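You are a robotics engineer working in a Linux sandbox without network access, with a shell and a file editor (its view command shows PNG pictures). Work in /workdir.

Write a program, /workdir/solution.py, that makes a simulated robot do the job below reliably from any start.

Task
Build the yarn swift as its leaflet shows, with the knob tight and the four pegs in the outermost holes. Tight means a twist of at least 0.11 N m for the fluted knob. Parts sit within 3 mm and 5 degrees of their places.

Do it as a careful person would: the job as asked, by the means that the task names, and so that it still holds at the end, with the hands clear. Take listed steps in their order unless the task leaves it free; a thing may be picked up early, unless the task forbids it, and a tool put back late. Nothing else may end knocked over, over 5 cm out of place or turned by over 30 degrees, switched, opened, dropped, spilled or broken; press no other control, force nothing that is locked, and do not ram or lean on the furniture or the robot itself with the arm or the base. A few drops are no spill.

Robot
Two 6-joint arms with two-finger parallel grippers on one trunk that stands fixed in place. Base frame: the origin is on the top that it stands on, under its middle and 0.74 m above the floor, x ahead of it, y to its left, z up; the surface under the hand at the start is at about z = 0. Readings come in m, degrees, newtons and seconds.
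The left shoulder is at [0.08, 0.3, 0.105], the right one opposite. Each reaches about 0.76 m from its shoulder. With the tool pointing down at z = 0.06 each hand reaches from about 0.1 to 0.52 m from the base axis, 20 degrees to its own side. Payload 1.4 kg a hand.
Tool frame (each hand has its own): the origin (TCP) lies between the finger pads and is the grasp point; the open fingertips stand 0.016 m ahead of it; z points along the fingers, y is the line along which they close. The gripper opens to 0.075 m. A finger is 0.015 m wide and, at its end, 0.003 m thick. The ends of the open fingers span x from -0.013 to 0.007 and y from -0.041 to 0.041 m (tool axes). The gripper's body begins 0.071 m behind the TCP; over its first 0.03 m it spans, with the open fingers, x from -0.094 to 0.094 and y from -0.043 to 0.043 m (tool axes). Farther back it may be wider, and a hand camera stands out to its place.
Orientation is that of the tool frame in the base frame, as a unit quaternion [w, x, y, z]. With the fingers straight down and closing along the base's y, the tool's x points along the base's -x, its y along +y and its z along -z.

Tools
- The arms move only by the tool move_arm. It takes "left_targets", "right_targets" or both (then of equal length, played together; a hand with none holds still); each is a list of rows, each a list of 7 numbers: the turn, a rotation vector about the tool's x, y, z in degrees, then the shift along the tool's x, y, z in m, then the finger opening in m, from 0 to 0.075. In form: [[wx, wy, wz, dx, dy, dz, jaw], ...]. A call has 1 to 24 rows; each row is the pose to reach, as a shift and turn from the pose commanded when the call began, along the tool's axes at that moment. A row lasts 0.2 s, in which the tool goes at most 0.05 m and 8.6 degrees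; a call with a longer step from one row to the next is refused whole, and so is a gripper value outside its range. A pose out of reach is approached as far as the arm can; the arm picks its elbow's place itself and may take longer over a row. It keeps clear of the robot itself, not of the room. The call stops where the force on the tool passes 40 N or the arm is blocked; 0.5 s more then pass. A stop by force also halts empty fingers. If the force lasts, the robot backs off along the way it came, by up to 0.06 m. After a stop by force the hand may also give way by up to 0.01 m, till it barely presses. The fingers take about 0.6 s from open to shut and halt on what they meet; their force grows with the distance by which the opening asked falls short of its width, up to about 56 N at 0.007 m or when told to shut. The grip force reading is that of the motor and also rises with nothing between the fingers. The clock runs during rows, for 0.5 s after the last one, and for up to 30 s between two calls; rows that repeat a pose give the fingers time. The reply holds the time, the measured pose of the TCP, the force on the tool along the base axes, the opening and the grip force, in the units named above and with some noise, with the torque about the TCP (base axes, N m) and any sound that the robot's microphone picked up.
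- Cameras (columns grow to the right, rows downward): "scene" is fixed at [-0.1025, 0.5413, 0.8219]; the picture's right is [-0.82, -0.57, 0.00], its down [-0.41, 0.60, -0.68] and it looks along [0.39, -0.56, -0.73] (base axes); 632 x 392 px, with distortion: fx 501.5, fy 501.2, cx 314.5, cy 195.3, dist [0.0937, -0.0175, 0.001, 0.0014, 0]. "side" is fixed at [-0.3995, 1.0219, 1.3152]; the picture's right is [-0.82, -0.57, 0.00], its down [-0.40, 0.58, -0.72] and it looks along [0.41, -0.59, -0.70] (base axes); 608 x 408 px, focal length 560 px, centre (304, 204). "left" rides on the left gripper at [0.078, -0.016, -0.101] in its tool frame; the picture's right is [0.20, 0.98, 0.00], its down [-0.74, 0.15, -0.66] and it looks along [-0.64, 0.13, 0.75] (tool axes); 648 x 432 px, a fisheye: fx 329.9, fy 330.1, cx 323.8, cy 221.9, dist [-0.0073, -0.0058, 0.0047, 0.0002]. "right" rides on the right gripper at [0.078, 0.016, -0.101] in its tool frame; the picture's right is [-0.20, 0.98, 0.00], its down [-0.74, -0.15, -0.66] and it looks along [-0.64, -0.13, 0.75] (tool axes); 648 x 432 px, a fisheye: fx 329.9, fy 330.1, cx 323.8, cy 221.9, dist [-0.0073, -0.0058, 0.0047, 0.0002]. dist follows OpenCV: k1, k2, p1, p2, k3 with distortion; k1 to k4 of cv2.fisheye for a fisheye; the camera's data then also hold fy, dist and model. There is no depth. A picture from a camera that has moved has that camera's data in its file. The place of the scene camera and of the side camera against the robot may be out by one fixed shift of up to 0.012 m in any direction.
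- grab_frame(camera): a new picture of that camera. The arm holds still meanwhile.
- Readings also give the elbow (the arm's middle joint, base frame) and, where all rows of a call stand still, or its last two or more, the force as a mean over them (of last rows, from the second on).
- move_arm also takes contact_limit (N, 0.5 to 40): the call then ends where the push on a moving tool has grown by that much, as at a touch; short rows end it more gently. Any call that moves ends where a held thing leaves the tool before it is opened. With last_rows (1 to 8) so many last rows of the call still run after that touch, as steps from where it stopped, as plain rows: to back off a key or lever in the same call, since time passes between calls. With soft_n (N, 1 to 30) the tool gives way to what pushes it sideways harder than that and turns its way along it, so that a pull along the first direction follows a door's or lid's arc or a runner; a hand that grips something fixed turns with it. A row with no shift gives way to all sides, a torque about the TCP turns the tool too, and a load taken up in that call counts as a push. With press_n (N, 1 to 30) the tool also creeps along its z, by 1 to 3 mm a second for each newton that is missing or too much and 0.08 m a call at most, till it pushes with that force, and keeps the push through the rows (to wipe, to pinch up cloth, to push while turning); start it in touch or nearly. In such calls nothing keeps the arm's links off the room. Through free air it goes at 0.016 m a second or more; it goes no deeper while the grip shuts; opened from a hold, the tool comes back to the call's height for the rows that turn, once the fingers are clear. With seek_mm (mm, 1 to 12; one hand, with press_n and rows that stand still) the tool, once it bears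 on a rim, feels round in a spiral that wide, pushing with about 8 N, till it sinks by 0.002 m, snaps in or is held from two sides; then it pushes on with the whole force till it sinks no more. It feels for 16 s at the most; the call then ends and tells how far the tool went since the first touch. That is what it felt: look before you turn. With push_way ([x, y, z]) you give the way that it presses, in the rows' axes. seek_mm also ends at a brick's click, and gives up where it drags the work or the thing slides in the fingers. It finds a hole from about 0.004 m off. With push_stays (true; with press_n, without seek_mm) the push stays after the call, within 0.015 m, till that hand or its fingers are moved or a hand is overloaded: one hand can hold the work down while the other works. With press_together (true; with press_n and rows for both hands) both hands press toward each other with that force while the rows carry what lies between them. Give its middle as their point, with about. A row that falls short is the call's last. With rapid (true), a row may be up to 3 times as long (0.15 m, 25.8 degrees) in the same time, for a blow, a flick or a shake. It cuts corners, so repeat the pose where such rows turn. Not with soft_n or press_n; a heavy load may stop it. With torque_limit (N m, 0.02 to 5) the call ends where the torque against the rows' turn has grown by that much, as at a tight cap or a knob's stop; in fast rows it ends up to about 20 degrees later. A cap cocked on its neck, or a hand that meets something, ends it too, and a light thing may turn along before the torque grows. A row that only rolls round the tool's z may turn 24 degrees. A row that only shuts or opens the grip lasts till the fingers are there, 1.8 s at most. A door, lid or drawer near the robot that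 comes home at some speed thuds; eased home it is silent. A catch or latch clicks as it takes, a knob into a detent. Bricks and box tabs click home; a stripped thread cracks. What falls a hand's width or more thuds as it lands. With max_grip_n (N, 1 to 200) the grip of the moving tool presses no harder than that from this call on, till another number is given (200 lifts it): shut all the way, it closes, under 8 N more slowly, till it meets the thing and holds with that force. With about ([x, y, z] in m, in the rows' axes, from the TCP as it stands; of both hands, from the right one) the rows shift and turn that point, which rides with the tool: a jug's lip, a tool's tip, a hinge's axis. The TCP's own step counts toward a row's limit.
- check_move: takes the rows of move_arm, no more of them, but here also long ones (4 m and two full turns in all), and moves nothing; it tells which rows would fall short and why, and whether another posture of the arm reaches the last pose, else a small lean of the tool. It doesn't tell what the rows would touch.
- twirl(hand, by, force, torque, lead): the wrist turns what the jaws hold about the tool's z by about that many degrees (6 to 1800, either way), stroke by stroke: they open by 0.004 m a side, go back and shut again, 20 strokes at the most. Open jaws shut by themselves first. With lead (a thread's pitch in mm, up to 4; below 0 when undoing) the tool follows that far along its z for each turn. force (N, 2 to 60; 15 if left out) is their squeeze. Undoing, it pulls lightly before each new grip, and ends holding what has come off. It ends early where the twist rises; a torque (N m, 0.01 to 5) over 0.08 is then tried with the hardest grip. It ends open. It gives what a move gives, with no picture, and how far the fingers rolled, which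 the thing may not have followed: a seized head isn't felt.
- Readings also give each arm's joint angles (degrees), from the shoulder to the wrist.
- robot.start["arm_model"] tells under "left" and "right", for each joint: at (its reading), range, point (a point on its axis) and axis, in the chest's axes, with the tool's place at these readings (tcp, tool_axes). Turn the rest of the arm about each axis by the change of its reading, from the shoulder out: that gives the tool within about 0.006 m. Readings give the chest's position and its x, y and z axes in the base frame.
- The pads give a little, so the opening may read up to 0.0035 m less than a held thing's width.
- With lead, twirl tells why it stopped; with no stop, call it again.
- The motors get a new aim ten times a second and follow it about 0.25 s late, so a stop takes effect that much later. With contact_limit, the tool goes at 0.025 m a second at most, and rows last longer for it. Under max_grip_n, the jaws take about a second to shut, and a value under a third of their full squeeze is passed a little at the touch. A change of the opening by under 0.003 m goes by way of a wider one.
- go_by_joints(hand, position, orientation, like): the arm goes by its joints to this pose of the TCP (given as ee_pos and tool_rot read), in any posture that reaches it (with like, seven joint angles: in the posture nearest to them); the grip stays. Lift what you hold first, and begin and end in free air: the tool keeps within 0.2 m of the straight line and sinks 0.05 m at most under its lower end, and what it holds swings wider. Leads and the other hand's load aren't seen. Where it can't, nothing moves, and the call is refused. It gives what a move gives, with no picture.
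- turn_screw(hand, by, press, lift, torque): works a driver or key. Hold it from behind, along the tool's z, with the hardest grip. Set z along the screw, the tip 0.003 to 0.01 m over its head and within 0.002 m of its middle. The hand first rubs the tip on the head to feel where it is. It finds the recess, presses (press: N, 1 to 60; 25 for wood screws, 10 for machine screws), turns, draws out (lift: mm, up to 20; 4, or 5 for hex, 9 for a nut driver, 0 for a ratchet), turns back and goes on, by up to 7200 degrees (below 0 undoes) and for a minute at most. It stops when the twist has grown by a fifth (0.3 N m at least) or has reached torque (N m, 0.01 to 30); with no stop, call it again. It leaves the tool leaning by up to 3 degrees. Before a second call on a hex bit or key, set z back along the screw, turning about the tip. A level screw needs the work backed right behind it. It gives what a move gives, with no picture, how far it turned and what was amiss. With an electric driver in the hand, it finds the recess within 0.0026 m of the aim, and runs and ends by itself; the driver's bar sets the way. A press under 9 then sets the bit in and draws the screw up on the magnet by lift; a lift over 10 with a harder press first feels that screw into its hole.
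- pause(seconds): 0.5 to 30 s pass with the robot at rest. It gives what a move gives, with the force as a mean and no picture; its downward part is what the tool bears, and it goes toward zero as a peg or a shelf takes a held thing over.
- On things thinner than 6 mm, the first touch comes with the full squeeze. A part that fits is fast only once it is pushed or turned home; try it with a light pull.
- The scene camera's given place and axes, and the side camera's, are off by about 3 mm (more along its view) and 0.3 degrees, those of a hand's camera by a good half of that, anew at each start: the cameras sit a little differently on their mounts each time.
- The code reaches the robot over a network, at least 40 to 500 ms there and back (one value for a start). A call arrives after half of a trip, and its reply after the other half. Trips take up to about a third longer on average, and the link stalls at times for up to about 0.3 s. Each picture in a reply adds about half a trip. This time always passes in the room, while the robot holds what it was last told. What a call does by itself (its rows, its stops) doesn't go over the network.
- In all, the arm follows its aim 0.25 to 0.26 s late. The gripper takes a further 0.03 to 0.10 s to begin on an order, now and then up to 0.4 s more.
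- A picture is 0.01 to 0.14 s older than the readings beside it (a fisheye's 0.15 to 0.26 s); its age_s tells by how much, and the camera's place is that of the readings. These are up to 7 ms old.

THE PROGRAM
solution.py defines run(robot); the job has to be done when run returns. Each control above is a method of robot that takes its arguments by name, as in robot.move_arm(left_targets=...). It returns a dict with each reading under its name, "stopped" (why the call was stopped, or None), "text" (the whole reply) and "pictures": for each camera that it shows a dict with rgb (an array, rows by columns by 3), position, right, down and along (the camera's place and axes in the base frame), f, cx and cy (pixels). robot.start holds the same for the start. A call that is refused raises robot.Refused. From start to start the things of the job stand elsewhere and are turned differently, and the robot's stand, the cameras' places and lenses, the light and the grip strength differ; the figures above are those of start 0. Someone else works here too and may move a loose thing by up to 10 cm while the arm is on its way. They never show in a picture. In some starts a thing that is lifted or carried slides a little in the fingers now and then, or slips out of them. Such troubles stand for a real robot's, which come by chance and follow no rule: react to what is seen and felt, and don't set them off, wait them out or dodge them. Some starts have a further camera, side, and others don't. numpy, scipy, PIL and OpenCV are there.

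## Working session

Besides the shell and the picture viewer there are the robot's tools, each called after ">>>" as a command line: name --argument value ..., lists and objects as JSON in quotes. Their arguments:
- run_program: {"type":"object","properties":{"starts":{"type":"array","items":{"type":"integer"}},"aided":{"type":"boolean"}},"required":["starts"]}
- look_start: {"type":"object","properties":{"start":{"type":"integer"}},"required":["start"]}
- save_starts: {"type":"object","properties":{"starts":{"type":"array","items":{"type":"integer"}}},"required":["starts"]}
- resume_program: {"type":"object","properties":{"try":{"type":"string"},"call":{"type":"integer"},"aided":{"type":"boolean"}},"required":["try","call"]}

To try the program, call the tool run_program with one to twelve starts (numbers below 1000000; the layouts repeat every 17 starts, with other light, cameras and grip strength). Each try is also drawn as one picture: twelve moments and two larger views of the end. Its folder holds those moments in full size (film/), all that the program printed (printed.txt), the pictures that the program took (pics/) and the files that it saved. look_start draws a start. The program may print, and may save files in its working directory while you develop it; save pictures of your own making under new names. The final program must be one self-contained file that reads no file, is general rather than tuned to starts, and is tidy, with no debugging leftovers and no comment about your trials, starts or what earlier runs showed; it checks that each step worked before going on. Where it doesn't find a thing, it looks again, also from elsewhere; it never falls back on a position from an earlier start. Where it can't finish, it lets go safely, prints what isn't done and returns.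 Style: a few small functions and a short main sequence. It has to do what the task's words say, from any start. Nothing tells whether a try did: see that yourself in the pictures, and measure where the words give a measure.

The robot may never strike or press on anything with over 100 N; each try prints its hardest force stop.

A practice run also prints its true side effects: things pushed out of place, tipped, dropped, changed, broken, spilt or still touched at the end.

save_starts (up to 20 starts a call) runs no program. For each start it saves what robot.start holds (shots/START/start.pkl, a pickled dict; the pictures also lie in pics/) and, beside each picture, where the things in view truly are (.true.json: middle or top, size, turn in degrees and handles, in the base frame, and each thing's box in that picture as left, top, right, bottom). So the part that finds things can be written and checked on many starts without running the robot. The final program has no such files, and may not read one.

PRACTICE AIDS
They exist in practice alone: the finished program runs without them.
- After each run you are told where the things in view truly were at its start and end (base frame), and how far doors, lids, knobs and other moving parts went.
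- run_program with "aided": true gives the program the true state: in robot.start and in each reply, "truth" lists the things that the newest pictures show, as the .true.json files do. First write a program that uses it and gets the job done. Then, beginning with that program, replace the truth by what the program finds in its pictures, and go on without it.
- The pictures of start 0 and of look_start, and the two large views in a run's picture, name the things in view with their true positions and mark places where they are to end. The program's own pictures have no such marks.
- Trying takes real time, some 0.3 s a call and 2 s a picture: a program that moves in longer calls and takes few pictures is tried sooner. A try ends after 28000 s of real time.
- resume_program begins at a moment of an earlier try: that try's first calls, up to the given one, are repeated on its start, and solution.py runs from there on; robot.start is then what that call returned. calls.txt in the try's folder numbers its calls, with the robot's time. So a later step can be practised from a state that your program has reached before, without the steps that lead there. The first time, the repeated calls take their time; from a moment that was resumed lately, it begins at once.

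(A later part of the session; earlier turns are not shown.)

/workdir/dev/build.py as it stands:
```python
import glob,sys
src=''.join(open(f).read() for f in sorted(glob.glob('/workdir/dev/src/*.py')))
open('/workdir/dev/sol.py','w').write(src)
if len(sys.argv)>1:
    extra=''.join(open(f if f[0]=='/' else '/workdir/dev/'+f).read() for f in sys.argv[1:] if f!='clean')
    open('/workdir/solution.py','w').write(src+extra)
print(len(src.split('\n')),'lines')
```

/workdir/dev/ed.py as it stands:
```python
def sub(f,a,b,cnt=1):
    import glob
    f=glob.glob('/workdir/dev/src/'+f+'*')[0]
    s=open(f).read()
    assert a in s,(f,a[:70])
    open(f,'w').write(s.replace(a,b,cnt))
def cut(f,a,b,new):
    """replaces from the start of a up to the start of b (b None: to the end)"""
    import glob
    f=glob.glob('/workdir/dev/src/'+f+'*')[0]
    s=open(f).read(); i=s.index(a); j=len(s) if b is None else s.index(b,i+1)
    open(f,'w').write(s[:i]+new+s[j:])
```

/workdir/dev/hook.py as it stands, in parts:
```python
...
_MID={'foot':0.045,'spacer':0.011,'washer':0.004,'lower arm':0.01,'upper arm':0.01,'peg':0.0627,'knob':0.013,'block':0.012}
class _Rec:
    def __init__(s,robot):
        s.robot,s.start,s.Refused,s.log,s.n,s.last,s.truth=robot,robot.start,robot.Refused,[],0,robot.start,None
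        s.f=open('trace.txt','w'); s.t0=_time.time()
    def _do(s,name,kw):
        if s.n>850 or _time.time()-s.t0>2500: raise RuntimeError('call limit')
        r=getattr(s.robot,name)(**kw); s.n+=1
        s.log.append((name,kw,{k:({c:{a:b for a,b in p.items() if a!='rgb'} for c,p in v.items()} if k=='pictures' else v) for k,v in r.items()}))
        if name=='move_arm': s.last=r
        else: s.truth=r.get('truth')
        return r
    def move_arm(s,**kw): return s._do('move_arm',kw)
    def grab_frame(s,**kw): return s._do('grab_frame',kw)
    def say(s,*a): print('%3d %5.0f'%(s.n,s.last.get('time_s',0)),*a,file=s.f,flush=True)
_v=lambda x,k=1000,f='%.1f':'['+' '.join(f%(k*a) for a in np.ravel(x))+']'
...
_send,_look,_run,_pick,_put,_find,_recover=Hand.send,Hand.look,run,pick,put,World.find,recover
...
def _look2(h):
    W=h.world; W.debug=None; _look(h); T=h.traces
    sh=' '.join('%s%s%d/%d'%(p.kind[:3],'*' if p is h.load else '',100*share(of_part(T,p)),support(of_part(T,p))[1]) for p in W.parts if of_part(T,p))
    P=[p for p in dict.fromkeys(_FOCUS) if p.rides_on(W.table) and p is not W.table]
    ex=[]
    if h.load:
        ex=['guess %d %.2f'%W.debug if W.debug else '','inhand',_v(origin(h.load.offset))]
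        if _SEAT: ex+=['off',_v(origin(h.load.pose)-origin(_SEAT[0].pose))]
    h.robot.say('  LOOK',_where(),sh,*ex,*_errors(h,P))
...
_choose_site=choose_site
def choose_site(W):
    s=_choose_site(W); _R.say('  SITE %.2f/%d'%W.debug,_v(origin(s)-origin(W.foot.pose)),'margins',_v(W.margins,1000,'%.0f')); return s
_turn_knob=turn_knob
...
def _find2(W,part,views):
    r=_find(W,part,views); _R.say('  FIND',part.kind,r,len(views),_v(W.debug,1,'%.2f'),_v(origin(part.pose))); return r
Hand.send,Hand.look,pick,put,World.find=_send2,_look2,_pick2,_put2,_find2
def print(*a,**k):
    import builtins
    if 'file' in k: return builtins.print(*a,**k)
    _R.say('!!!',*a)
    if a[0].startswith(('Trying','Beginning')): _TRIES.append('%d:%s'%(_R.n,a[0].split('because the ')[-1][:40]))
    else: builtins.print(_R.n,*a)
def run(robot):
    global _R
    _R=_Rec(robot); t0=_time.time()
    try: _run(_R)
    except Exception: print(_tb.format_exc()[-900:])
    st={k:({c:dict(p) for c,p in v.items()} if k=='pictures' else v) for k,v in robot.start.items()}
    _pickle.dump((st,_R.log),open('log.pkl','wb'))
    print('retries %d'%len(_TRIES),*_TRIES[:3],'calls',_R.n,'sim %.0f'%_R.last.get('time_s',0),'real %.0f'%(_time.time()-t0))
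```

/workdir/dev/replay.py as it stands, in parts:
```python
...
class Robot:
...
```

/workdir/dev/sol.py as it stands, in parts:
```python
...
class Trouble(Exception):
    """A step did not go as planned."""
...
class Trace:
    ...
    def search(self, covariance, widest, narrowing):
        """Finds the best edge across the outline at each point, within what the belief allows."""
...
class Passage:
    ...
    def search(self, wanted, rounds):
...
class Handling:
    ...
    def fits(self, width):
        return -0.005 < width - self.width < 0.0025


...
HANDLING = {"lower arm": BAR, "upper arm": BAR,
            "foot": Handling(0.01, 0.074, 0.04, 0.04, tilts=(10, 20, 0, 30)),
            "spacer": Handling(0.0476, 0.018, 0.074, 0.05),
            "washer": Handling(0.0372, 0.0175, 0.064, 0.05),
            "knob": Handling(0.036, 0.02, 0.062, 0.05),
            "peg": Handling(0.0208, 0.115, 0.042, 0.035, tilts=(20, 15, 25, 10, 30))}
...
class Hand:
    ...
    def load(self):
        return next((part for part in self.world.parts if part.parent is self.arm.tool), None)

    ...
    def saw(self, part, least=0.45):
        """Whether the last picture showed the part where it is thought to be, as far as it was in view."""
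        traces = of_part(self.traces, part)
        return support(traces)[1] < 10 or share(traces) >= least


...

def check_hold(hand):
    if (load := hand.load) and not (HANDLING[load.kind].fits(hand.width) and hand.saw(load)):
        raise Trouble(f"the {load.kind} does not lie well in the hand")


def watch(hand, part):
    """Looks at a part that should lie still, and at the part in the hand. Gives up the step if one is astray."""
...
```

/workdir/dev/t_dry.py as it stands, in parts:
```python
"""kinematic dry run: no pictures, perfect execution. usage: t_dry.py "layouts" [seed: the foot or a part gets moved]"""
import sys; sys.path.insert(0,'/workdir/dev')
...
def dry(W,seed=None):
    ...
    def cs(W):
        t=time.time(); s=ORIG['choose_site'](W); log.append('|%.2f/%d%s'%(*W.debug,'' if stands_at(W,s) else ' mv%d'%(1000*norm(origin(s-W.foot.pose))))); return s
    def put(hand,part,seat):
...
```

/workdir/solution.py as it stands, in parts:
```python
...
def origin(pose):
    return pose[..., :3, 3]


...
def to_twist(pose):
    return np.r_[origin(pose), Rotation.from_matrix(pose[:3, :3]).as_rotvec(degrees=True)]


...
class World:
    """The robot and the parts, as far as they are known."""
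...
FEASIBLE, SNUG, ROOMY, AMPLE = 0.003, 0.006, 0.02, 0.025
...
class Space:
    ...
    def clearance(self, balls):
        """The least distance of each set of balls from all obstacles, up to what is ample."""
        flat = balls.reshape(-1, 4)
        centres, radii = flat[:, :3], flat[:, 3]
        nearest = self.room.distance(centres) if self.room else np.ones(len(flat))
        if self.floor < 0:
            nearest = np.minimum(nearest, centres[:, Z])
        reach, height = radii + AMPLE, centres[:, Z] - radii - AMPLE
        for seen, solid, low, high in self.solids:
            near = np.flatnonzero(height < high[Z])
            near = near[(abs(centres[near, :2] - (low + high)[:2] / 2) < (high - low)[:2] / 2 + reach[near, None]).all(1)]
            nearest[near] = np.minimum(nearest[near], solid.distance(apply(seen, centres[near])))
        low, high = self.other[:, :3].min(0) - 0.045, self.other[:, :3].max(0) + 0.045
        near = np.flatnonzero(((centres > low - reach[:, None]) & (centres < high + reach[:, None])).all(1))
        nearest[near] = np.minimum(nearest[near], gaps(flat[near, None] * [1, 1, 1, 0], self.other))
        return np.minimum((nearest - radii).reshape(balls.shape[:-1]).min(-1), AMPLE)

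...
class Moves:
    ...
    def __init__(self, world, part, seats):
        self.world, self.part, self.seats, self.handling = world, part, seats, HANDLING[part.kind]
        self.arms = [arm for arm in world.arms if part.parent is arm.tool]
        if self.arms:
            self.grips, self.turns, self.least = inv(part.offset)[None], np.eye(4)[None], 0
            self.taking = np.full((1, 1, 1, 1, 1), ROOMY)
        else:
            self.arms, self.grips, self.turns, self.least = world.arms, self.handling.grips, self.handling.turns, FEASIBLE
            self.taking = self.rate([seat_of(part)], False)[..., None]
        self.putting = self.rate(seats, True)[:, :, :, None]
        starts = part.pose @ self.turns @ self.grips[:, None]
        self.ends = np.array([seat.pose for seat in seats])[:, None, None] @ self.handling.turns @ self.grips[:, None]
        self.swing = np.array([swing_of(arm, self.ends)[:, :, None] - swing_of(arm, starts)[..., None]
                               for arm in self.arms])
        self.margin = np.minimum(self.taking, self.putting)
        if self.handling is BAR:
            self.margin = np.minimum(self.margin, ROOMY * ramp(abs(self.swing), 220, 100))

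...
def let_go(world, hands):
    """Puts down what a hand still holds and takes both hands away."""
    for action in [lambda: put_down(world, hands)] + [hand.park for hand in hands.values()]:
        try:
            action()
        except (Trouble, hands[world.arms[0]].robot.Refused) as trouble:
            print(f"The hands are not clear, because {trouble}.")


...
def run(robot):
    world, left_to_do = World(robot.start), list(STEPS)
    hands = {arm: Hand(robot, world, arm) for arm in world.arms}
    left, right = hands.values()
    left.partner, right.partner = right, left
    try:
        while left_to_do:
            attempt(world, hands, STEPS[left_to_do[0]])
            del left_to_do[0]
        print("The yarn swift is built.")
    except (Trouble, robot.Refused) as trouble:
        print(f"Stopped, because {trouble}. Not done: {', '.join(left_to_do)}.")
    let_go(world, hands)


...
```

```bash
cd /workdir/runs; for d in 020_start36 020_start48 027_start63 023_start56; do echo == $d; grep -E '=== |left the tool|thud' $d/trace.txt | cut -c1-260 | head -14; done; for d in 017_* 018_*; do echo $d $(grep -l -E 'left the tool|thud' $d/* 2>/dev/null); done
```

```text
== 020_start36
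 29    69 === PICK spacer right [398.3 -198.4 -0.0] posture [16.72 0.35 0.02 13.13 19.99 0.01]
 39    81 === PUT spacer right [406.2 -43.4 26.3] posture [36.54 0.43 0.05 -6.83 21.17 0.13]
 54   101 === PICK foot right [406.2 -44.7 0.4] posture [36.42 0.43 0.07 7.81 9.83 -0.09]
 69   149 === PUT foot right [316.2 -89.7 0.0] posture [39.36 0.33 0.07 0.65 9.41 -0.02]
 78   178 === PICK lower arm left [400.7 293.3 0.1] posture [-1.26 0.37 0.02 -1.48 30.03 0.01]
 88   191 === PUT lower arm left [315.6 -92.1 48.1] posture [-55.53 0.50 0.07 20.57 29.90 0.04]
 92   214 === PUT lower arm left [315.5 -92.7 48.1] posture [-55.54 0.50 0.07 20.40 29.75 0.00]
100   244 === PUT lower arm left [315.2 -92.5 48.3] posture [-55.55 0.50 0.07 20.79 29.66 0.02]
108   275 === PUT lower arm left [315.1 -92.3 48.3] posture [-55.58 0.50 0.07 20.68 29.67 0.03]
116   305 === PUT lower arm left [440.0 360.0 0.0] posture [9.42 0.42 0.02 5.54 29.67 0.24]
125   328 === PICK lower arm left [438.8 359.7 -0.0] posture [8.34 0.35 0.02 6.98 20.02 0.00]
135   340 === PUT lower arm left [315.2 -92.3 48.4] posture [-58.61 0.44 0.07 23.62 19.74 -0.10]
144   386 === PUT lower arm left [316.7 -92.5 48.5] posture [-58.52 0.44 0.07 24.31 18.96 -0.09]
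151   414 === PUT lower arm left [316.8 -92.1 48.6] posture [-58.49 0.44 0.07 24.25 18.37 -0.15]
== 020_start48
 29    77 === PICK spacer right [175.4 -192.9 -0.0] posture [42.86 0.16 0.02 -42.79 10.01 -0.02]
 38    89 === PUT spacer right [328.7 -168.8 26.2] posture [26.13 0.30 0.04 -26.19 10.72 0.11]
 53   112 === PICK lower arm right [356.6 140.1 -0.1] posture [59.21 0.51 0.02 -60.03 30.00 -0.12]
 61   128 r pick>settle 3 tcp [321.3 137.3 62.3] lag [0.1 -1.3 0.6 -1.5 -0.6 -0.3] miss [-1.5 -2.6 -5.7] w 0.0 stopped in row 1 (right hand): the held thing left the tool; the commanded pose is now the measured one
 61   128 !!! the right arm was stopped: stopped in row 1 (right hand): the held thing left the tool; the commanded pose is now the measured one; trying again
 68   151 === PICK lower arm right [280.0 133.6 0.0] posture [66.81 0.47 0.02 -67.77 19.99 0.00]
 79   170 === PUT lower arm right [328.3 -169.2 48.7] posture [21.85 0.26 0.07 33.37 21.55 0.91]
 90   223 === PUT lower arm right [328.6 -168.3 48.8] posture [22.01 0.26 0.07 32.94 21.71 0.75]
 99   254 === PUT lower arm right [328.8 -168.4 48.8] posture [21.95 0.27 0.07 33.23 21.71 0.68]
106   285 === PUT lower arm right [329.0 -168.6 48.9] posture [21.75 0.27 0.07 34.46 21.72 0.67]
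113   316 === PUT lower arm right [320.0 120.0 0.0] posture [61.62 0.47 0.02 -46.52 21.80 0.68]
121   340 === PICK lower arm right [291.1 120.2 0.2] posture [58.60 0.50 0.02 -42.64 20.00 -0.02]
133   360 === PUT lower arm right [330.1 -169.3 48.9] posture [28.49 0.33 0.07 27.98 19.36 -0.37]
143   409 === PUT lower arm right [330.2 -168.5 48.9] posture [28.57 0.33 0.07 28.17 19.71 -0.31]
== 027_start63
 28    47 === PICK spacer right [157.1 -222.9 -0.0] posture [38.44 0.12 0.02 -38.41 -19.99 -0.01]
 41    83 === PUT spacer right [362.0 9.2 26.1] posture [45.72 0.43 0.05 -104.89 -27.66 0.22]
 70   138 === PICK foot right [361.1 9.3 0.5] posture [45.77 0.43 0.07 14.44 9.87 0.06]
 86   186 === PUT foot right [286.1 24.3 0.0] posture [55.10 0.39 0.07 6.62 9.15 -0.41]
 92   201 === PICK lower arm left [405.4 304.7 -0.1] posture [-0.93 0.38 0.02 -18.84 19.88 0.04]
101   222 l pick>settle 6 tcp [433.0 293.3 65.1] lag [0.0 -0.1 -0.3 -0.0 0.0 -0.2] miss [-2.0 0.0 -2.5] w 0.0 stopped in row 6 (left hand): the held thing left the tool; the commanded pose is now the measured one
101   222 !!! Trying again, because the left arm was stopped (stopped in row 6 (left hand): the held thing left the tool; the commanded pose is now the measured one).
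105   228 === PICK lower arm left [399.7 301.7 0.1] posture [-1.51 0.37 0.02 -19.48 19.96 0.03]
116   248 === PUT lower arm left [280.9 20.5 48.1] posture [-53.58 0.39 0.07 -21.28 19.90 -0.05]
137   295 === PICK upper arm right [349.6 -374.7 -0.1] posture [-8.81 0.31 0.02 66.88 9.87 -0.11]
149   322 === PUT upper arm right [280.9 22.1 48.2] posture [52.75 0.41 0.07 -37.26 9.75 0.16]
175   374 === PICK washer right [434.5 -133.3 0.0] posture [24.00 0.41 0.02 51.15 9.99 0.01]
186   394 === PUT washer right [280.5 22.1 68.2] posture [55.59 0.39 0.08 20.71 10.18 -0.21]
202   435 === PICK knob right [139.2 -76.6 -0.6] posture [70.48 0.24 0.02 -118.41 -19.98 0.10]
== 023_start56
 28    40 === PICK spacer right [416.6 -92.8 -0.0] posture [30.16 0.41 0.02 -0.22 10.00 -0.01]
 39    68 === PUT spacer right [261.4 -28.6 26.1] posture [53.40 0.34 0.05 -22.55 10.81 -0.04]
 60    95 === PICK foot left [262.9 -30.8 0.6] posture [-58.47 0.39 0.07 -1.73 10.13 0.00]
 74   134 === PUT foot left [247.9 -45.8 0.0] posture [-61.49 0.39 0.07 0.92 9.88 0.22]
 89   150 === PICK lower arm left [140.7 236.2 -0.2] posture [-9.90 0.13 0.02 54.68 -0.05 -0.10]
 99   174 === PUT lower arm left [245.7 -42.6 48.0] posture [-53.42 0.36 0.07 113.43 0.02 0.00]
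126   219 === PICK upper arm right [489.0 -246.6 -0.0] posture [9.88 0.46 0.02 40.93 10.02 -0.12]
136   237 === PUT upper arm right [245.1 -43.0 48.4] posture [48.47 0.32 0.07 -78.43 11.37 1.09]
181   358 === PUT upper arm right [249.7 -42.1 48.6] posture [48.13 0.33 0.07 -74.48 16.77 1.22]
185   380 === PUT upper arm right [249.3 -41.5 48.6] posture [48.64 0.33 0.07 -63.05 16.92 1.18]
208   432 === PUT upper arm right [250.5 -42.2 48.0] posture [48.80 0.34 0.07 -55.65 17.19 -0.13]
234   498 === PUT upper arm right [320.0 -400.0 0.0] posture [-17.66 0.30 0.02 33.83 22.63 0.68]
248   529 === PICK upper arm right [321.9 -398.5 0.0] posture [-17.07 0.31 0.02 32.58 9.94 -0.01]
259   543 === PUT upper arm right [249.5 -41.8 48.0] posture [49.29 0.34 0.07 -48.02 10.51 0.19]
017_start17
017_start18
017_start19
017_start20
017_start21
017_start22
018_start23
018_start24
018_start25
018_start26
018_start27
018_start28
018_start29
018_start30
018_start31
018_start32
018_start33
```

```bash
cd /workdir/runs; for d in 02[0-7]_*; do if [ -f $d/trace.txt ]; then python3 - "$d" <<'E'
import sys,re
d=sys.argv[1]; prev=None; out=[]
for l in open(d+'/trace.txt'):
    if '=== PICK' in l: prev=None; kind=l.split('PICK')[1].split('[')[0].strip()
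    m=re.search(r'inhand \[([^\]]*)\]',l); e=re.search(r'inhand.*?(\w+) err \[[^\]]*\] tilt ([\d.]+)/(\d+)',l)
    if m and e:
        v=[float(x) for x in m.group(1).split()]; t=int(e.group(3))
        if prev and ('align' in l or 'pick' in l) and (max(abs(a-b) for a,b in zip(v,prev[0]))>2.5 or abs(t-prev[1])>3): out.append('%s %s d%.0f t%d>%d'%(l.split()[0],kind,max(abs(a-b) for a,b in zip(v,prev[0])),prev[1],t))
        if not prev and t>3: out.append('%s %s first t%d'%(l.split()[0],kind,t))
        prev=v,t
print(d,out[:6])
E
fi; done
```

```text
020_start34 ['149 upper arm right d0 t0>22', '151 upper arm right d8 t22>25', '155 upper arm right d1 t25>16', '157 upper arm right d6 t16>18']
020_start35 ['91 lower arm right d4 t1>4', '94 lower arm right d0 t4>0', '201 upper arm right d3 t1>5']
020_start36 ['187 lower arm left first t6', '190 lower arm left d3 t6>3']
020_start37 ['401 peg left d5 t2>2', '408 peg left d4 t2>4', '456 peg left d9 t8>9', '463 peg left d0 t9>2', '470 peg left d4 t2>2', '507 peg left d6 t5>5']
020_start38 ['105 upper arm left d4 t2>3', '200 upper arm left d3 t2>3', '458 peg left d10 t0>7', '465 peg left d1 t7>1', '564 peg left d5 t3>3', '571 peg left d16 t3>1']
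020_start39 []
020_start40 ['469 peg left d5 t4>4']
020_start43 ['204 upper arm left d4 t0>5', '222 upper arm left d3 t2>3', '254 upper arm left d5 t2>7', '256 upper arm left d0 t7>2']
020_start48 []
020_start49 []
023_start51 ['139 upper arm right d0 t15>1', '163 upper arm right d0 t11>1', '196 upper arm right d0 t6>0', '220 upper arm right d0 t8>1', '260 upper arm right d1 t14>1', '286 upper arm right d0 t19>1']
023_start52 ['139 upper arm right d7 t1>8', '144 upper arm right d0 t7>2']
023_start53 ['132 upper arm right d3 t1>5', '139 upper arm right d0 t5>1']
023_start54 ['216 upper arm right d0 t11>0', '238 upper arm right d0 t5>1']
023_start56 ['103 lower arm left first t9', '110 lower arm left d1 t9>3', '184 upper arm right d0 t15>1', '210 upper arm right d0 t7>1', '237 upper arm right d0 t7>0', '349 upper arm right d0 t5>1']
023_start60 []
024_start54 []
026_start50 ['132 lower arm left d6 t0>3']
026_start52 []
026_start54 []
026_start56 []
027_start52 []
027_start55 ['115 upper arm left d4 t1>4']
027_start56 []
027_start57 []
027_start59 []
027_start61 []
027_start63 ['43 spacer right d4 t0>7', '48 spacer right d0 t7>1']
027_start64 []
```

```bash
cd /workdir/dev; python - <<'E'
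from ed import *
sub('50','''            near = near[(abs(centres[near, :2] - (low + high)[:2] / 2) < (high - low)[:2] / 2 + reach[near, None]).all(1)]
''','''            outside = np.maximum(low[:2] - centres[near, :2], centres[near, :2] - high[:2]).max(1)
            near = near[outside < reach[near]]
''')
sub('50','''            self.arms, self.grips, self.turns, self.least = world.arms, self.handling.grips, self.handling.turns, FEASIBLE
''','''            self.arms, self.least = world.arms, FEASIBLE
            self.grips, self.turns = self.handling.grips, self.handling.turns
''')
sub('70','''        except (Trouble, hands[world.arms[0]].robot.Refused) as trouble:
''','''        except Exception as trouble:
''')
sub('70','''    except (Trouble, robot.Refused) as trouble:
''','''    except Exception as trouble:  # whatever the cause, the hands still have to let go
''')
s=open('hook.py').read()
s=s.replace("s.t0>2500","s.t0>3600").replace("raise RuntimeError('call limit')","raise _Limit('call limit')")
s=s.replace("class _Rec:","class _Limit(BaseException): pass\nclass _Rec:")
s=s.replace("""    try: _run(_R)
    except Exception: print(_tb.format_exc()[-900:])""","""    try: _run(_R)
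    except BaseException: print(_tb.format_exc()[-300:])""")
s=s.replace("""'guess %d %.2f'%W.debug if W.debug else ''""","""W.debug or ''""")
s=s.replace("""    s=_choose_site(W); _R.say('  SITE %.2f/%d'%W.debug,_v(origin(s)-origin(W.foot.pose)),'margins',_v(W.margins,1000,'%.0f')); return s""",
"""    _U[:]=[]; s=_choose_site(W); _R.say('  SITE %.2f/%d'%(min(_U or [0]),len(_U)),_v(origin(s)-origin(W.foot.pose))); return s
_U=[]; _site_unease=site_unease
def site_unease(W,site):
    _U.append(_site_unease(W,site)); return _U[-1]
_try_place,_second_guess=World.try_place,World.second_guess
def _try_place2(W,*a):
    _U.append(_try_place(W,*a)); return _U[-1]
def _second_guess2(W,part,*a):
    before=part.offset; _second_guess(W,part,*a); t=to_twist(inv(before)@part.offset)
    if norm(t)>1e-6: W.debug='GUESS '+_v(t*[1000,1000,1000,1,1,1],1,'%.0f')
World.try_place,World.second_guess=_try_place2,_second_guess2""")
s=s.replace("""    r=_find(W,part,views); _R.say('  FIND',part.kind,r,len(views),_v(W.debug,1,'%.2f')""","""    _U[:]=[]; r=_find(W,part,views); _R.say('  FIND',part.kind,r,len(views),_v(_U,1,'%.2f')""")
s=s.replace("""    _R.say('!!!',*a)
""","""    _R.say('!!!',*a)
    if a[0].startswith(('Stopped','The hands')): _R.say(_tb.format_exc()[-1500:])
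""")
open('hook.py','w').write(s)
s=open('t_dry.py').read()
s=s.replace("""'|%.2f/%d%s'%(*W.debug,'' if""","""'|%s'%('' if""")
open('t_dry.py','w').write(s)
E
python build.py hook.py; python lint.py; export OMP_NUM_THREADS=1 OPENBLAS_NUM_THREADS=1; ls /tmp/w0.pkl; (python t_dry.py "[0,2]" &  python t_dry.py "[7,9]"; wait)
cat > t_hook.py <<'E'
from replay import *
import types
src=open('/workdir/solution.py').read(); m=types.ModuleType('sol'); exec(compile(src,'solution.py','exec'),m.__dict__)
os.makedirs('/tmp/hk',exist_ok=True); os.chdir('/tmp/hk'); m.run(Robot('/workdir/runs/027_start52',60))
E
python t_hook.py; tail -30 /tmp/hk/trace.txt | cut -c1-200
```

```text
1964 lines
unused top run
/tmp/w0.pkl
0 R:spa | L:low | R:upp | R:was | R:kno stroke180 | R:peg | R:peg | L:peg | R:peg calls 135 t 18
7 R:spa | L:low | R:upp | R:was | R:kno stroke180 | L:peg | L:peg | L:peg | R:peg calls 134 t 51
9 L:spa | mv45 L:foo L:low | L:upp | L:was | L:kno stroke180 | L:peg | L:peg | L:peg | L:peg calls 138 t 23
2 R:spa | mv87 R:foo L:low | R:upp | R:was | R:kno stroke180 | L:peg | L:peg | R:peg | R:peg calls 145 t 60
60 rkdir/dev/replay.py", line 26, in move_arm
    def move_arm(s,**kw): return s._do('move_arm')
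                                 ~~~~~^^^^^^^^^^^^
  File "/workdir/dev/replay.py", line 18, in _do
    if s.n>=min(len(s.log),s.stop): raise Done
                                    ^^^^^^^^^^
replay.Done

60 retries 0 calls 60 sim 97 real 23
 40    72 r travel 17 tcp [407.5 -298.1 123.8] lag [0.0 -0.0 -0.1 0.1 -0.0 0.1] miss [0.1 -0.2 -1.2] w 44.5 
 41    72   LOOK align foo100/40 low98/65 upp100/57 blo100/30 spa*98/40 peg91/12  inhand [3.2 0.0 18.3] off [0.3 -0.6 78.6] spacer err [-0.9 -1.0 -0.3] tilt 0.9/1 foot err [-1.4 -1.3 0.1] tilt 0.0/0
 42    73 r align>settle 3 tcp [406.8 -298.2 110.8] lag [0.0 -0.7 0.1 -0.2 0.1 0.2] miss [-0.1 -0.7 -4.1] w 44.5 
 43    75 r align>settle 4 tcp [407.6 -298.1 111.7] lag [-0.0 -0.5 0.1 0.0 0.1 0.2] miss [0.6 -0.6 -3.0] w 44.5 
 44    76 r align>settle 4 tcp [407.0 -297.9 114.1] lag [0.0 -0.5 0.2 -0.2 0.0 0.3] miss [0.0 -0.4 -0.6] w 44.5 
 45    76   LOOK align foo100/40 low98/65 upp100/54 blo100/34 spa*100/40 peg83/12  inhand [3.2 0.0 18.3] off [0.2 -0.4 69.0] spacer err [-1.2 -1.8 0.1] tilt 0.7/1 foot err [-1.5 -1.4 0.1] tilt 0.1/0
 46    78 r align>settle 3 tcp [407.1 -298.2 114.0] lag [0.0 -0.5 0.2 -0.1 0.2 -0.0] miss [0.2 -0.7 -0.8] w 44.5 
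 47    79 r slide_down 4 tcp [406.7 -298.0 99.7] lag [-0.0 -0.4 0.2 -0.2 0.2 -0.1] miss [-0.2 -0.5 -0.4] w 44.5 
 48    79   LOOK slide_down foo100/40 low100/65 upp100/50 blo100/37 spa*100/40 peg90/10  inhand [3.2 0.0 18.3] off [-0.3 -0.4 54.6] spacer err [-0.7 -1.4 -0.2] tilt 0.2/2 foot err [-1.5 -1.0 0.2] tilt
 49    81 r slide_down 4 tcp [406.1 -297.5 86.5] lag [0.1 -0.2 0.2 -0.3 -0.1 0.0] miss [-0.7 -0.3 1.0] w 44.5 
 50    81   LOOK slide_down foo100/40 low100/65 upp100/43 blo100/39 spa*98/40 peg83/6  inhand [3.2 0.0 18.5] off [-0.4 -0.6 41.3] spacer err [-0.9 -1.5 -0.5] tilt 0.1/2 foot err [-1.5 -0.9 0.3] tilt 0
 51    82 r slide_down 4 tcp [406.9 -297.3 75.1] lag [0.1 0.2 0.2 -0.2 0.0 0.1] miss [0.1 -0.3 2.8] w 44.5 
 52    82   LOOK slide_down foo100/40 low98/57 upp100/31 blo100/39 spa*80/40  inhand [3.1 0.0 18.6] off [0.4 -0.6 29.9] spacer err [-1.2 -1.2 -0.7] tilt 0.5/2 foot err [-1.4 -0.6 0.3] tilt 0.1/0
 53    84 r slide_down 4 tcp [406.9 -297.4 63.2] lag [0.1 0.2 -0.1 0.1 -0.0 0.3] miss [0.2 -0.7 2.1] w 44.5 
 54    84   LOOK slide_down foo100/40 low100/47 upp100/23 blo100/39 spa*65/40  inhand [3.2 0.0 18.7] off [0.3 -0.6 17.8] spacer err [-1.2 -1.2 -0.8] tilt 0.4/2 foot err [-1.4 -0.6 0.4] tilt 0.2/0
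 55    88 r slide_down 4 tcp [407.1 -296.9 51.6] lag [0.0 0.3 -0.1 0.1 0.0 0.1] miss [0.3 -0.1 2.5] w 44.5 
 56    88   LOOK slide_down foo100/40 low100/40 upp100/16 blo100/40 spa*51/40  inhand [3.2 0.0 18.6] off [0.3 -0.4 5.9] spacer err [-1.4 -0.7 -0.7] tilt 0.7/3 foot err [-1.6 -0.2 0.4] tilt 0.2/0
 57    92 r slide_down 4 tcp [406.7 -296.6 44.5] lag [0.1 -0.1 0.3 -0.4 -0.1 0.0] miss [-0.0 -0.3 2.2] w 44.5 
 58    92   LOOK slide_down foo100/40 low100/40 upp100/13 blo100/38 spa*91/23 GUESS [0 0 -6 -0 -0 0] inhand [1.0 -0.2 21.5] off [2.8 0.4 -3.2] spacer err [1.7 0.1 -3.7] tilt 1.9/2 foot err [-1.6 -0.2 
 59    96 r  3 tcp [406.5 -296.6 44.7] lag [-0.0 -0.2 0.1 -0.1 0.1 0.1] miss [-0.2 -0.1 0.1] w 44.5 
 60    97 r set_jaw 3 tcp [406.5 -296.8 44.8] lag [0.0 -0.2 0.1 -0.1 0.1 0.1] miss [-0.1 -0.4 -0.9] w 74.5 
 60    97 !!! rkdir/dev/replay.py", line 26, in move_arm
    def move_arm(s,**kw): return s._do('move_arm')
                                 ~~~~~^^^^^^^^^^^^
  File "/workdir/dev/replay.py", line 18, in _do
    if s.n>=min(len(s.log),s.stop): raise Done
                                    ^^^^^^^^^^
replay.Done

 60    97 !!! retries 0 calls 60 sim 97 real 23
```

```bash
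cd /workdir/runs; for k in spa was low upp kno peg; do echo $k; for d in 02[3-7]_*; do [ -f $d/trace.txt ] && grep -oE "$k\*[0-9]+/" $d/trace.txt | sed -e 's/.*\*//' -e 's,/,,' | sort -n | head -1; done | tr '\n' ' '; echo; done; echo; grep -h 'LOOK check_seat' 02[6-7]_*/trace.txt | cut -c1-170 | head -70
```

```text
spa
71 57 78 88 80 78 67 53 80 72 51 79 74 84 60 64 83 80 
was
92 58 90 73 87 77 92 74 79 85 71 63 80 
low
73 59 81 58 78 63 31 67 62 64 52 60 58 76 57 65 56 
upp
51 68 79 78 48 71 85 77 70 86 73 77 87 75 82 71 81 76 
kno
75 77 90 96 97 39 86 95 39 76 52 91 91 
peg
86 82 84 90 86 80 90 88 85 88 77 83 

 82   130   LOOK check_seat foo100/40 low86/47 upp78/69 blo100/40 spa59/40 kno98/40 peg100/35 peg94/47 peg95/65 spacer err [0.2 -0.1 -1.1] tilt 1.4/0 foot err [0.4 -0.1 0
102   167   LOOK check_seat foo100/40 low90/62 blo71/40 spa56/40 peg100/66 peg95/40 peg96/31 foot err [0.2 1.2 0.0] tilt 0.0/0
151   251   LOOK check_seat foo100/40 low85/84 upp76/60 blo100/37 spa88/26 was92/48 kno80/5 peg100/23 lower arm err [0.3 0.6 0.3] tilt 0.3/0 yaw 0.1 foot err [0.6 1.3 0.4
182   309   LOOK check_seat foo100/40 low98/114 upp90/85 blo59/40 kno94/17 peg100/71 peg100/70 peg100/33 upper arm err [-0.4 0.9 0.1] tilt 0.1/0 yaw 0.2 lower arm err [-0
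204   344   LOOK check_seat foo100/40 low98/124 upp99/62 blo69/40 spa0/4 was83/48 kno100/40 peg100/68 peg100/49 washer err [-0.4 0.4 1.1] tilt 1.0/0 foot err [-0.2 0.8 0.
226   381   LOOK check_seat foo100/40 low96/73 upp99/40 blo50/40 spa0/6 was97/37 kno98/40 peg100/65 peg100/70 peg99/66 peg100/42 knob err [-0.2 0.6 -1.6] tilt 0.3/0 foot 
365   695   LOOK check_seat low100/63 upp95/40 peg87/77 peg err [0.7 0.9 1.0] tilt 0.2/0 upper arm err [0.7 0.7 0.1] tilt 0.1/0 yaw -0.3
397   746   LOOK check_seat foo95/40 low99/63 upp98/80 blo73/40 spa60/10 was59/22 kno100/39 peg100/7 peg100/42 peg100/52 peg97/77 peg err [-0.2 1.8 -0.4] tilt 0.3/0 upper
421   785   LOOK check_seat foo100/37 low94/63 upp94/63 blo100/40 spa0/8 was90/10 kno100/4 peg98/62 peg96/40 peg100/57 peg err [0.1 -0.5 0.8] tilt 0.4/0 lower arm err [0.
449   829   LOOK check_seat foo100/22 low100/71 upp97/57 blo100/37 was73/23 kno93/40 peg100/77 peg94/56 peg err [-0.2 0.3 0.5] tilt 0.2/0 lower arm err [0.4 0.9 -0.0] til
 61    99   LOOK check_seat foo100/40 low98/65 upp100/58 blo100/28 spa56/40 peg100/8 spacer err [-2.0 -1.7 -1.1] tilt 0.3/0 foot err [-1.8 -1.1 0.6] tilt 0.3/0
 75   143   LOOK check_seat foo98/40 low92/59 spa48/40 kno74/40 knob err [-3.5 -1.5 -0.0] tilt 0.0/0
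 96   172   LOOK check_seat foo100/40 upp97/72 spa59/40 was88/51 kno95/40 foot err [-0.7 -0.8 0.0] tilt 0.1/0
131   233   LOOK check_seat foo100/40 low82/84 upp100/64 blo100/40 spa73/34 kno95/40 peg90/11 peg100/40 lower arm err [0.2 1.0 0.6] tilt 0.2/0 yaw 0.3 foot err [0.5 1.1 0
165   292   LOOK check_seat foo100/40 low97/116 upp88/85 was79/29 upper arm err [0.8 1.6 0.5] tilt 0.2/0 yaw -0.1 lower arm err [0.7 1.5 0.5] tilt 0.1/0 yaw 0.2
 64   133   LOOK check_seat foo87/40 low83/40 blo86/40 spa49/40 was75/45 kno100/12 peg87/64 peg94/62 peg97/61 spacer err [-1.4 1.5 -2.2] tilt 0.3/0 foot err [-2.1 1.7 0.4
 82   194   LOOK check_seat foo100/40 upp91/71 low100/14 blo100/40 spa55/40 was66/42 kno100/25 peg100/61 peg100/16 foot err [-1.6 1.5 0.1] tilt 0.1/0
120   276   LOOK check_seat foo100/40 upp91/92 low77/85 blo100/17 spa86/23 lower arm err [-3.1 1.8 0.5] tilt 0.2/0 yaw -0.4 foot err [-1.8 2.0 0.6] tilt 0.1/0
159   355   LOOK check_seat foo89/40 upp85/76 low99/113 blo93/40 spa0/6 was81/22 kno100/9 peg100/8 peg91/12 upper arm err [-2.1 1.6 0.4] tilt 0.2/0 yaw 0.0 lower arm err 
184   406   LOOK check_seat foo95/40 upp93/103 low99/40 spa54/11 was100/47 washer err [-3.1 2.1 1.5] tilt 1.1/0 foot err [-2.8 1.2 0.5] tilt 0.1/0
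206   446   LOOK check_seat foo100/40 upp99/117 low95/68 blo100/40 spa0/5 was96/45 kno90/40 peg100/4 knob err [-2.7 0.1 -0.7] tilt 0.8/0 foot err [-2.7 0.5 0.5] tilt 0.1/
361   835   LOOK check_seat upp100/40 low100/62 blo100/26 peg100/16 peg94/77 peg err [-1.7 1.3 1.6] tilt 0.1/0 upper arm err [-1.7 0.7 0.3] tilt 0.1/0 yaw -0.1
397   896   LOOK check_seat foo100/40 upp95/69 low95/46 blo100/40 spa0/5 was80/15 kno100/24 peg96/53 peg100/49 peg96/40 peg100/55 peg err [-2.0 1.1 1.7] tilt 0.5/0 lower 
429   956   LOOK check_seat foo100/20 upp97/56 low100/70 blo70/40 was75/12 kno74/31 peg97/76 peg94/55 peg100/56 peg err [-0.6 1.8 0.3] tilt 0.2/0 lower arm err [-0.8 2.0 
465  1020   LOOK check_seat foo97/38 upp100/64 low97/63 blo98/40 spa0/9 was56/16 kno85/7 peg100/7 peg96/69 peg84/57 peg err [-1.1 2.3 0.7] tilt 0.2/0 upper arm err [-1.8 
 73   123   LOOK check_seat foo100/40 low96/29 upp93/47 blo100/40 spa66/40 was93/16 kno100/36 peg85/20 peg95/45 peg97/50 peg100/56 spacer err [2.0 -0.5 -1.5] tilt 1.0/0 f
 93   152   LOOK check_seat foo100/40 low90/46 upp96/68 blo100/40 spa59/40 was93/33 kno100/40 peg95/40 peg93/52 peg94/62 peg98/60 foot err [0.9 -1.7 0.0] tilt 0.0/0
 62    99   LOOK check_seat foo100/40 low100/65 upp100/57 blo100/31 spa55/40 peg92/13 spacer err [-1.0 -1.5 -1.7] tilt 0.1/0 foot err [-1.8 -1.2 0.5] tilt 0.2/0
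 76   137   LOOK check_seat foo76/40 upp92/65 was95/56 kno58/40 washer err [-1.5 -1.1 0.0] tilt 0.0/0
 91   163   LOOK check_seat low97/76 kno85/40 knob err [-2.3 -0.6 -0.0] tilt 0.0/0
108   187   LOOK check_seat foo100/40 low98/66 upp98/65 blo85/28 spa57/40 peg88/75 foot err [-1.1 -1.1 0.1] tilt 0.2/0
144   246   LOOK check_seat foo100/40 low75/84 upp94/73 spa66/33 was50/20 lower arm err [-1.1 0.7 0.4] tilt 0.3/0 yaw 0.1 foot err [-0.8 0.1 0.4] tilt 0.3/0
178   300   LOOK check_seat foo94/40 low96/105 upp90/85 blo71/40 peg100/40 peg88/69 peg92/69 peg97/40 upper arm err [-1.1 -0.4 0.3] tilt 0.4/0 yaw 0.4 lower arm err [-1.1
201   338   LOOK check_seat foo100/40 low98/64 upp99/124 blo69/36 was98/49 peg100/12 washer err [-3.0 -1.0 0.8] tilt 1.5/0 foot err [-2.6 -1.2 0.4] tilt 0.1/0
223   380   LOOK check_seat foo98/40 low96/47 upp99/98 spa0/10 was88/47 kno88/40 knob err [-1.0 -0.7 -1.1] tilt 2.5/0 foot err [-1.6 -0.6 0.4] tilt 0.1/0
368   693   LOOK check_seat foo100/6 low99/64 upp100/40 peg95/79 peg err [0.5 -0.3 -0.2] tilt 0.9/0 upper arm err [-0.6 -0.7 0.4] tilt 0.2/0 yaw -0.5
396   731   LOOK check_seat foo100/24 low92/64 upp99/71 was37/16 kno97/34 peg93/79 peg err [-1.2 -1.0 -1.1] tilt 0.7/0 upper arm err [-1.9 -0.6 0.3] tilt 0.2/0 yaw -0.4
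442   793   LOOK check_seat foo97/40 low87/88 upp94/53 blo87/40 spa33/9 was79/24 kno85/42 peg96/27 peg92/71 peg err [-0.7 0.8 -0.2] tilt 0.7/0 lower arm err [-2.0 -0.1 0.
468   828   LOOK check_seat foo100/40 low99/68 upp98/54 blo100/40 spa0/5 was47/36 kno88/40 peg92/75 peg97/40 peg err [0.8 1.6 -3.0] tilt 0.8/0 block err [-0.2 1.7 0.0] ti
504   873   LOOK check_seat low92/26 peg89/71 peg err [-1.7 2.4 -0.0] tilt 4.5/1 lower arm err [-0.3 0.7 0.4] tilt 0.1/0 yaw -0.3
 64   120   LOOK check_seat foo100/40 low95/57 upp95/61 blo100/40 spa68/40 was80/5 peg90/10 peg100/29 spacer err [2.3 -0.1 -0.8] tilt 0.1/0 foot err [2.6 0.3 0.8] tilt 0.
103   214   LOOK check_seat foo100/40 low87/85 upp95/68 spa75/36 was87/48 kno100/27 lower arm err [1.4 0.4 0.9] tilt 0.1/0 yaw -0.4 foot err [1.9 0.3 1.0] tilt 0.0/0
133   266   LOOK check_seat foo100/40 low99/114 upp91/84 was64/39 upper arm err [1.8 1.3 0.8] tilt 0.1/0 yaw 0.1 lower arm err [1.9 2.2 0.9] tilt 0.1/0 yaw 0.2
155   300   LOOK check_seat foo100/40 low99/48 upp100/103 was98/50 washer err [1.6 1.6 2.7] tilt 1.6/0 foot err [2.0 1.9 0.9] tilt 0.1/0
172   334   LOOK check_seat foo70/40 low100/40 upp98/40 blo100/7 kno83/40 knob err [1.4 -1.2 -0.0] tilt 0.0/0
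193   370   LOOK check_seat foo100/40 low99/77 upp95/40 blo100/40 spa16/12 was88/46 kno89/40 peg100/40 peg100/50 knob err [2.1 1.7 -0.7] tilt 2.2/0 foot err [2.0 2.1 0.8]
335   697   LOOK check_seat low100/57 upp100/40 peg96/79 peg err [1.9 1.3 1.9] tilt 0.3/0 upper arm err [1.8 1.0 0.8] tilt 0.2/0 yaw 0.5
368   743   LOOK check_seat low96/33 blo100/5 peg97/79 peg err [1.5 3.3 1.4] tilt 0.4/0 lower arm err [2.6 2.6 0.8] tilt 0.2/0 yaw 0.3
399   792   LOOK check_seat foo100/40 low99/77 upp98/56 spa50/10 was76/25 kno100/44 peg100/77 peg100/35 peg err [1.4 0.7 0.7] tilt 0.4/0 lower arm err [0.5 1.7 0.6] tilt 
447   857   LOOK check_seat foo100/20 low99/57 upp97/40 blo96/40 was100/7 kno100/21 peg95/77 peg97/56 peg err [2.6 3.4 -0.3] tilt 0.5/0 upper arm err [2.4 3.5 0.7] tilt 0
 75   120   LOOK check_seat foo100/40 low94/19 upp94/47 blo100/40 spa69/40 was94/18 kno100/39 peg85/21 peg93/45 peg96/49 peg99/56 spacer err [1.9 0.1 -1.5] tilt 0.4/0 foo
 95   152   LOOK check_seat foo100/40 low79/63 upp96/68 blo100/40 spa60/40 was87/32 kno97/40 peg95/54 peg96/65 peg98/62 peg96/59 foot err [0.8 -0.9 0.1] tilt 0.1/0
128   242   LOOK check_seat foo100/40 low83/84 upp92/78 spa91/23 was62/35 kno100/13 lower arm err [0.5 0.0 0.0] tilt 0.1/0 yaw -0.1 foot err [0.8 -0.2 0.1] tilt 0.2/0
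161   293   LOOK check_seat foo100/40 low99/115 upp87/85 was100/25 kno100/35 upper arm err [0.6 -1.1 0.1] tilt 0.0/0 yaw 0.1 lower arm err [0.6 -0.9 0.1] tilt 0.1/0 yaw 0
185   335   LOOK check_seat foo100/40 low99/40 upp99/71 blo97/40 spa0/15 was86/46 kno100/19 peg96/66 peg95/62 peg100/44 peg100/18 washer err [-1.0 -1.6 0.7] tilt 0.5/0 fo
207   367   LOOK check_seat foo100/40 low100/40 upp99/72 blo100/40 spa0/10 was80/40 kno96/40 peg100/64 peg100/62 peg100/28 knob err [-0.8 -0.2 -1.6] tilt 1.9/0 foot err [
349   692   LOOK check_seat foo96/40 low98/78 upp92/86 blo100/8 spa40/10 was71/21 kno97/37 peg91/62 peg99/76 peg100/32 peg88/18 peg err [0.6 -0.7 0.3] tilt 0.2/0 lower ar
378   740   LOOK check_seat foo83/36 low99/81 upp96/62 spa27/11 was72/25 kno100/43 peg96/77 peg err [0.1 -2.4 -0.1] tilt 0.4/0 lower arm err [0.2 -2.8 0.1] tilt 0.1/0 yaw
404   777   LOOK check_seat upp100/20 peg100/78 peg err [0.2 -3.3 1.5] tilt 0.1/0 upper arm err [0.4 -1.3 0.2] tilt 0.2/0 yaw -0.9
432   821   LOOK check_seat low100/49 upp100/37 peg100/36 peg81/80 peg err [-0.2 -1.7 -0.8] tilt 0.5/0 upper arm err [-0.7 -2.8 0.1] tilt 0.2/0 yaw 0.1
 58    89   LOOK check_seat foo100/40 upp96/72 blo100/40 spa77/40 was93/30 peg92/25 peg100/40 spacer err [-1.4 -1.5 -1.2] tilt 1.2/0 foot err [-0.6 -0.7 0.8] tilt 0.3/0
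 80   141   LOOK check_seat foo100/40 upp95/71 blo100/40 spa85/40 was100/20 kno100/36 peg92/40 peg97/40 peg100/7 peg100/48 foot err [-1.3 -1.2 0.1] tilt 0.0/0
115   202   LOOK check_seat foo100/40 low86/85 upp100/50 blo63/40 spa95/20 peg98/40 peg100/7 peg100/40 peg100/59 lower arm err [-2.7 -1.6 0.5] tilt 0.2/0 yaw 0.4 foot err
148   255   LOOK check_seat foo97/38 low98/92 upp81/75 was94/19 kno95/23 upper arm err [-0.5 -0.6 0.4] tilt 0.2/0 yaw -0.5 lower arm err [-0.4 -0.6 0.4] tilt 0.1/0 yaw 0.
174   308   LOOK check_seat foo100/40 low94/68 upp98/115 blo75/40 spa0/7 was80/46 peg100/5 peg100/41 peg96/59 peg100/50 washer err [-1.7 -2.0 0.9] tilt 0.4/0 foot err [-1
208   389   LOOK check_seat foo100/28 low94/50 upp98/104 blo86/40 spa0/7 was74/45 kno78/52 peg100/40 peg100/7 peg96/57 peg100/56 knob err [-0.3 -1.0 -0.7] tilt 3.2/0 foot
359   749   LOOK check_seat foo96/40 low100/77 upp96/62 spa40/10 was87/24 kno100/45 peg100/76 peg err [-0.9 -1.7 1.3] tilt 0.6/0 lower arm err [-1.5 -0.6 0.2] tilt 0.1/0 
394   795   LOOK check_seat low100/18 peg95/79 peg98/59 peg err [-1.2 -0.3 0.2] tilt 0.1/0 lower arm err [-1.4 -1.5 0.3] tilt 0.1/0 yaw 0.5
426   839   LOOK check_seat foo100/40 low99/59 upp96/81 blo100/40 spa55/9 was95/22 kno97/38 peg98/78 peg100/55 peg98/54 peg err [-1.6 -1.1 1.4] tilt 0.2/0 upper arm err [
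465   891   LOOK check_seat upp100/63 peg92/77 peg err [-0.7 -1.5 -1.0] tilt 1.0/0 upper arm err [-2.3 -1.4 0.2] tilt 0.1/0 yaw -0.1
```

```bash
cd /workdir/dev; python - <<'E'
from ed import *
sub('60','''def check_hold(hand):
    if (load := hand.load) and not (HANDLING[load.kind].fits(hand.width) and hand.saw(load)):
        raise Trouble(f"the {load.kind} does not lie well in the hand")
''','''def check_hold(hand):
    """Feels and sees that the part is still in the hand. Little is seen of the black spacer over the dark foot."""
    if load := hand.load:
        if not (HANDLING[load.kind].fits(hand.width) and hand.saw(load, 0.25 if load.kind == "spacer" else 0.45)):
            raise Trouble(f"the {load.kind} does not lie well in the hand")
''')
E
python build.py hook.py; python lint.py; cp sol.py versions/v06.py
```

```text
1966 lines
unused top run
```

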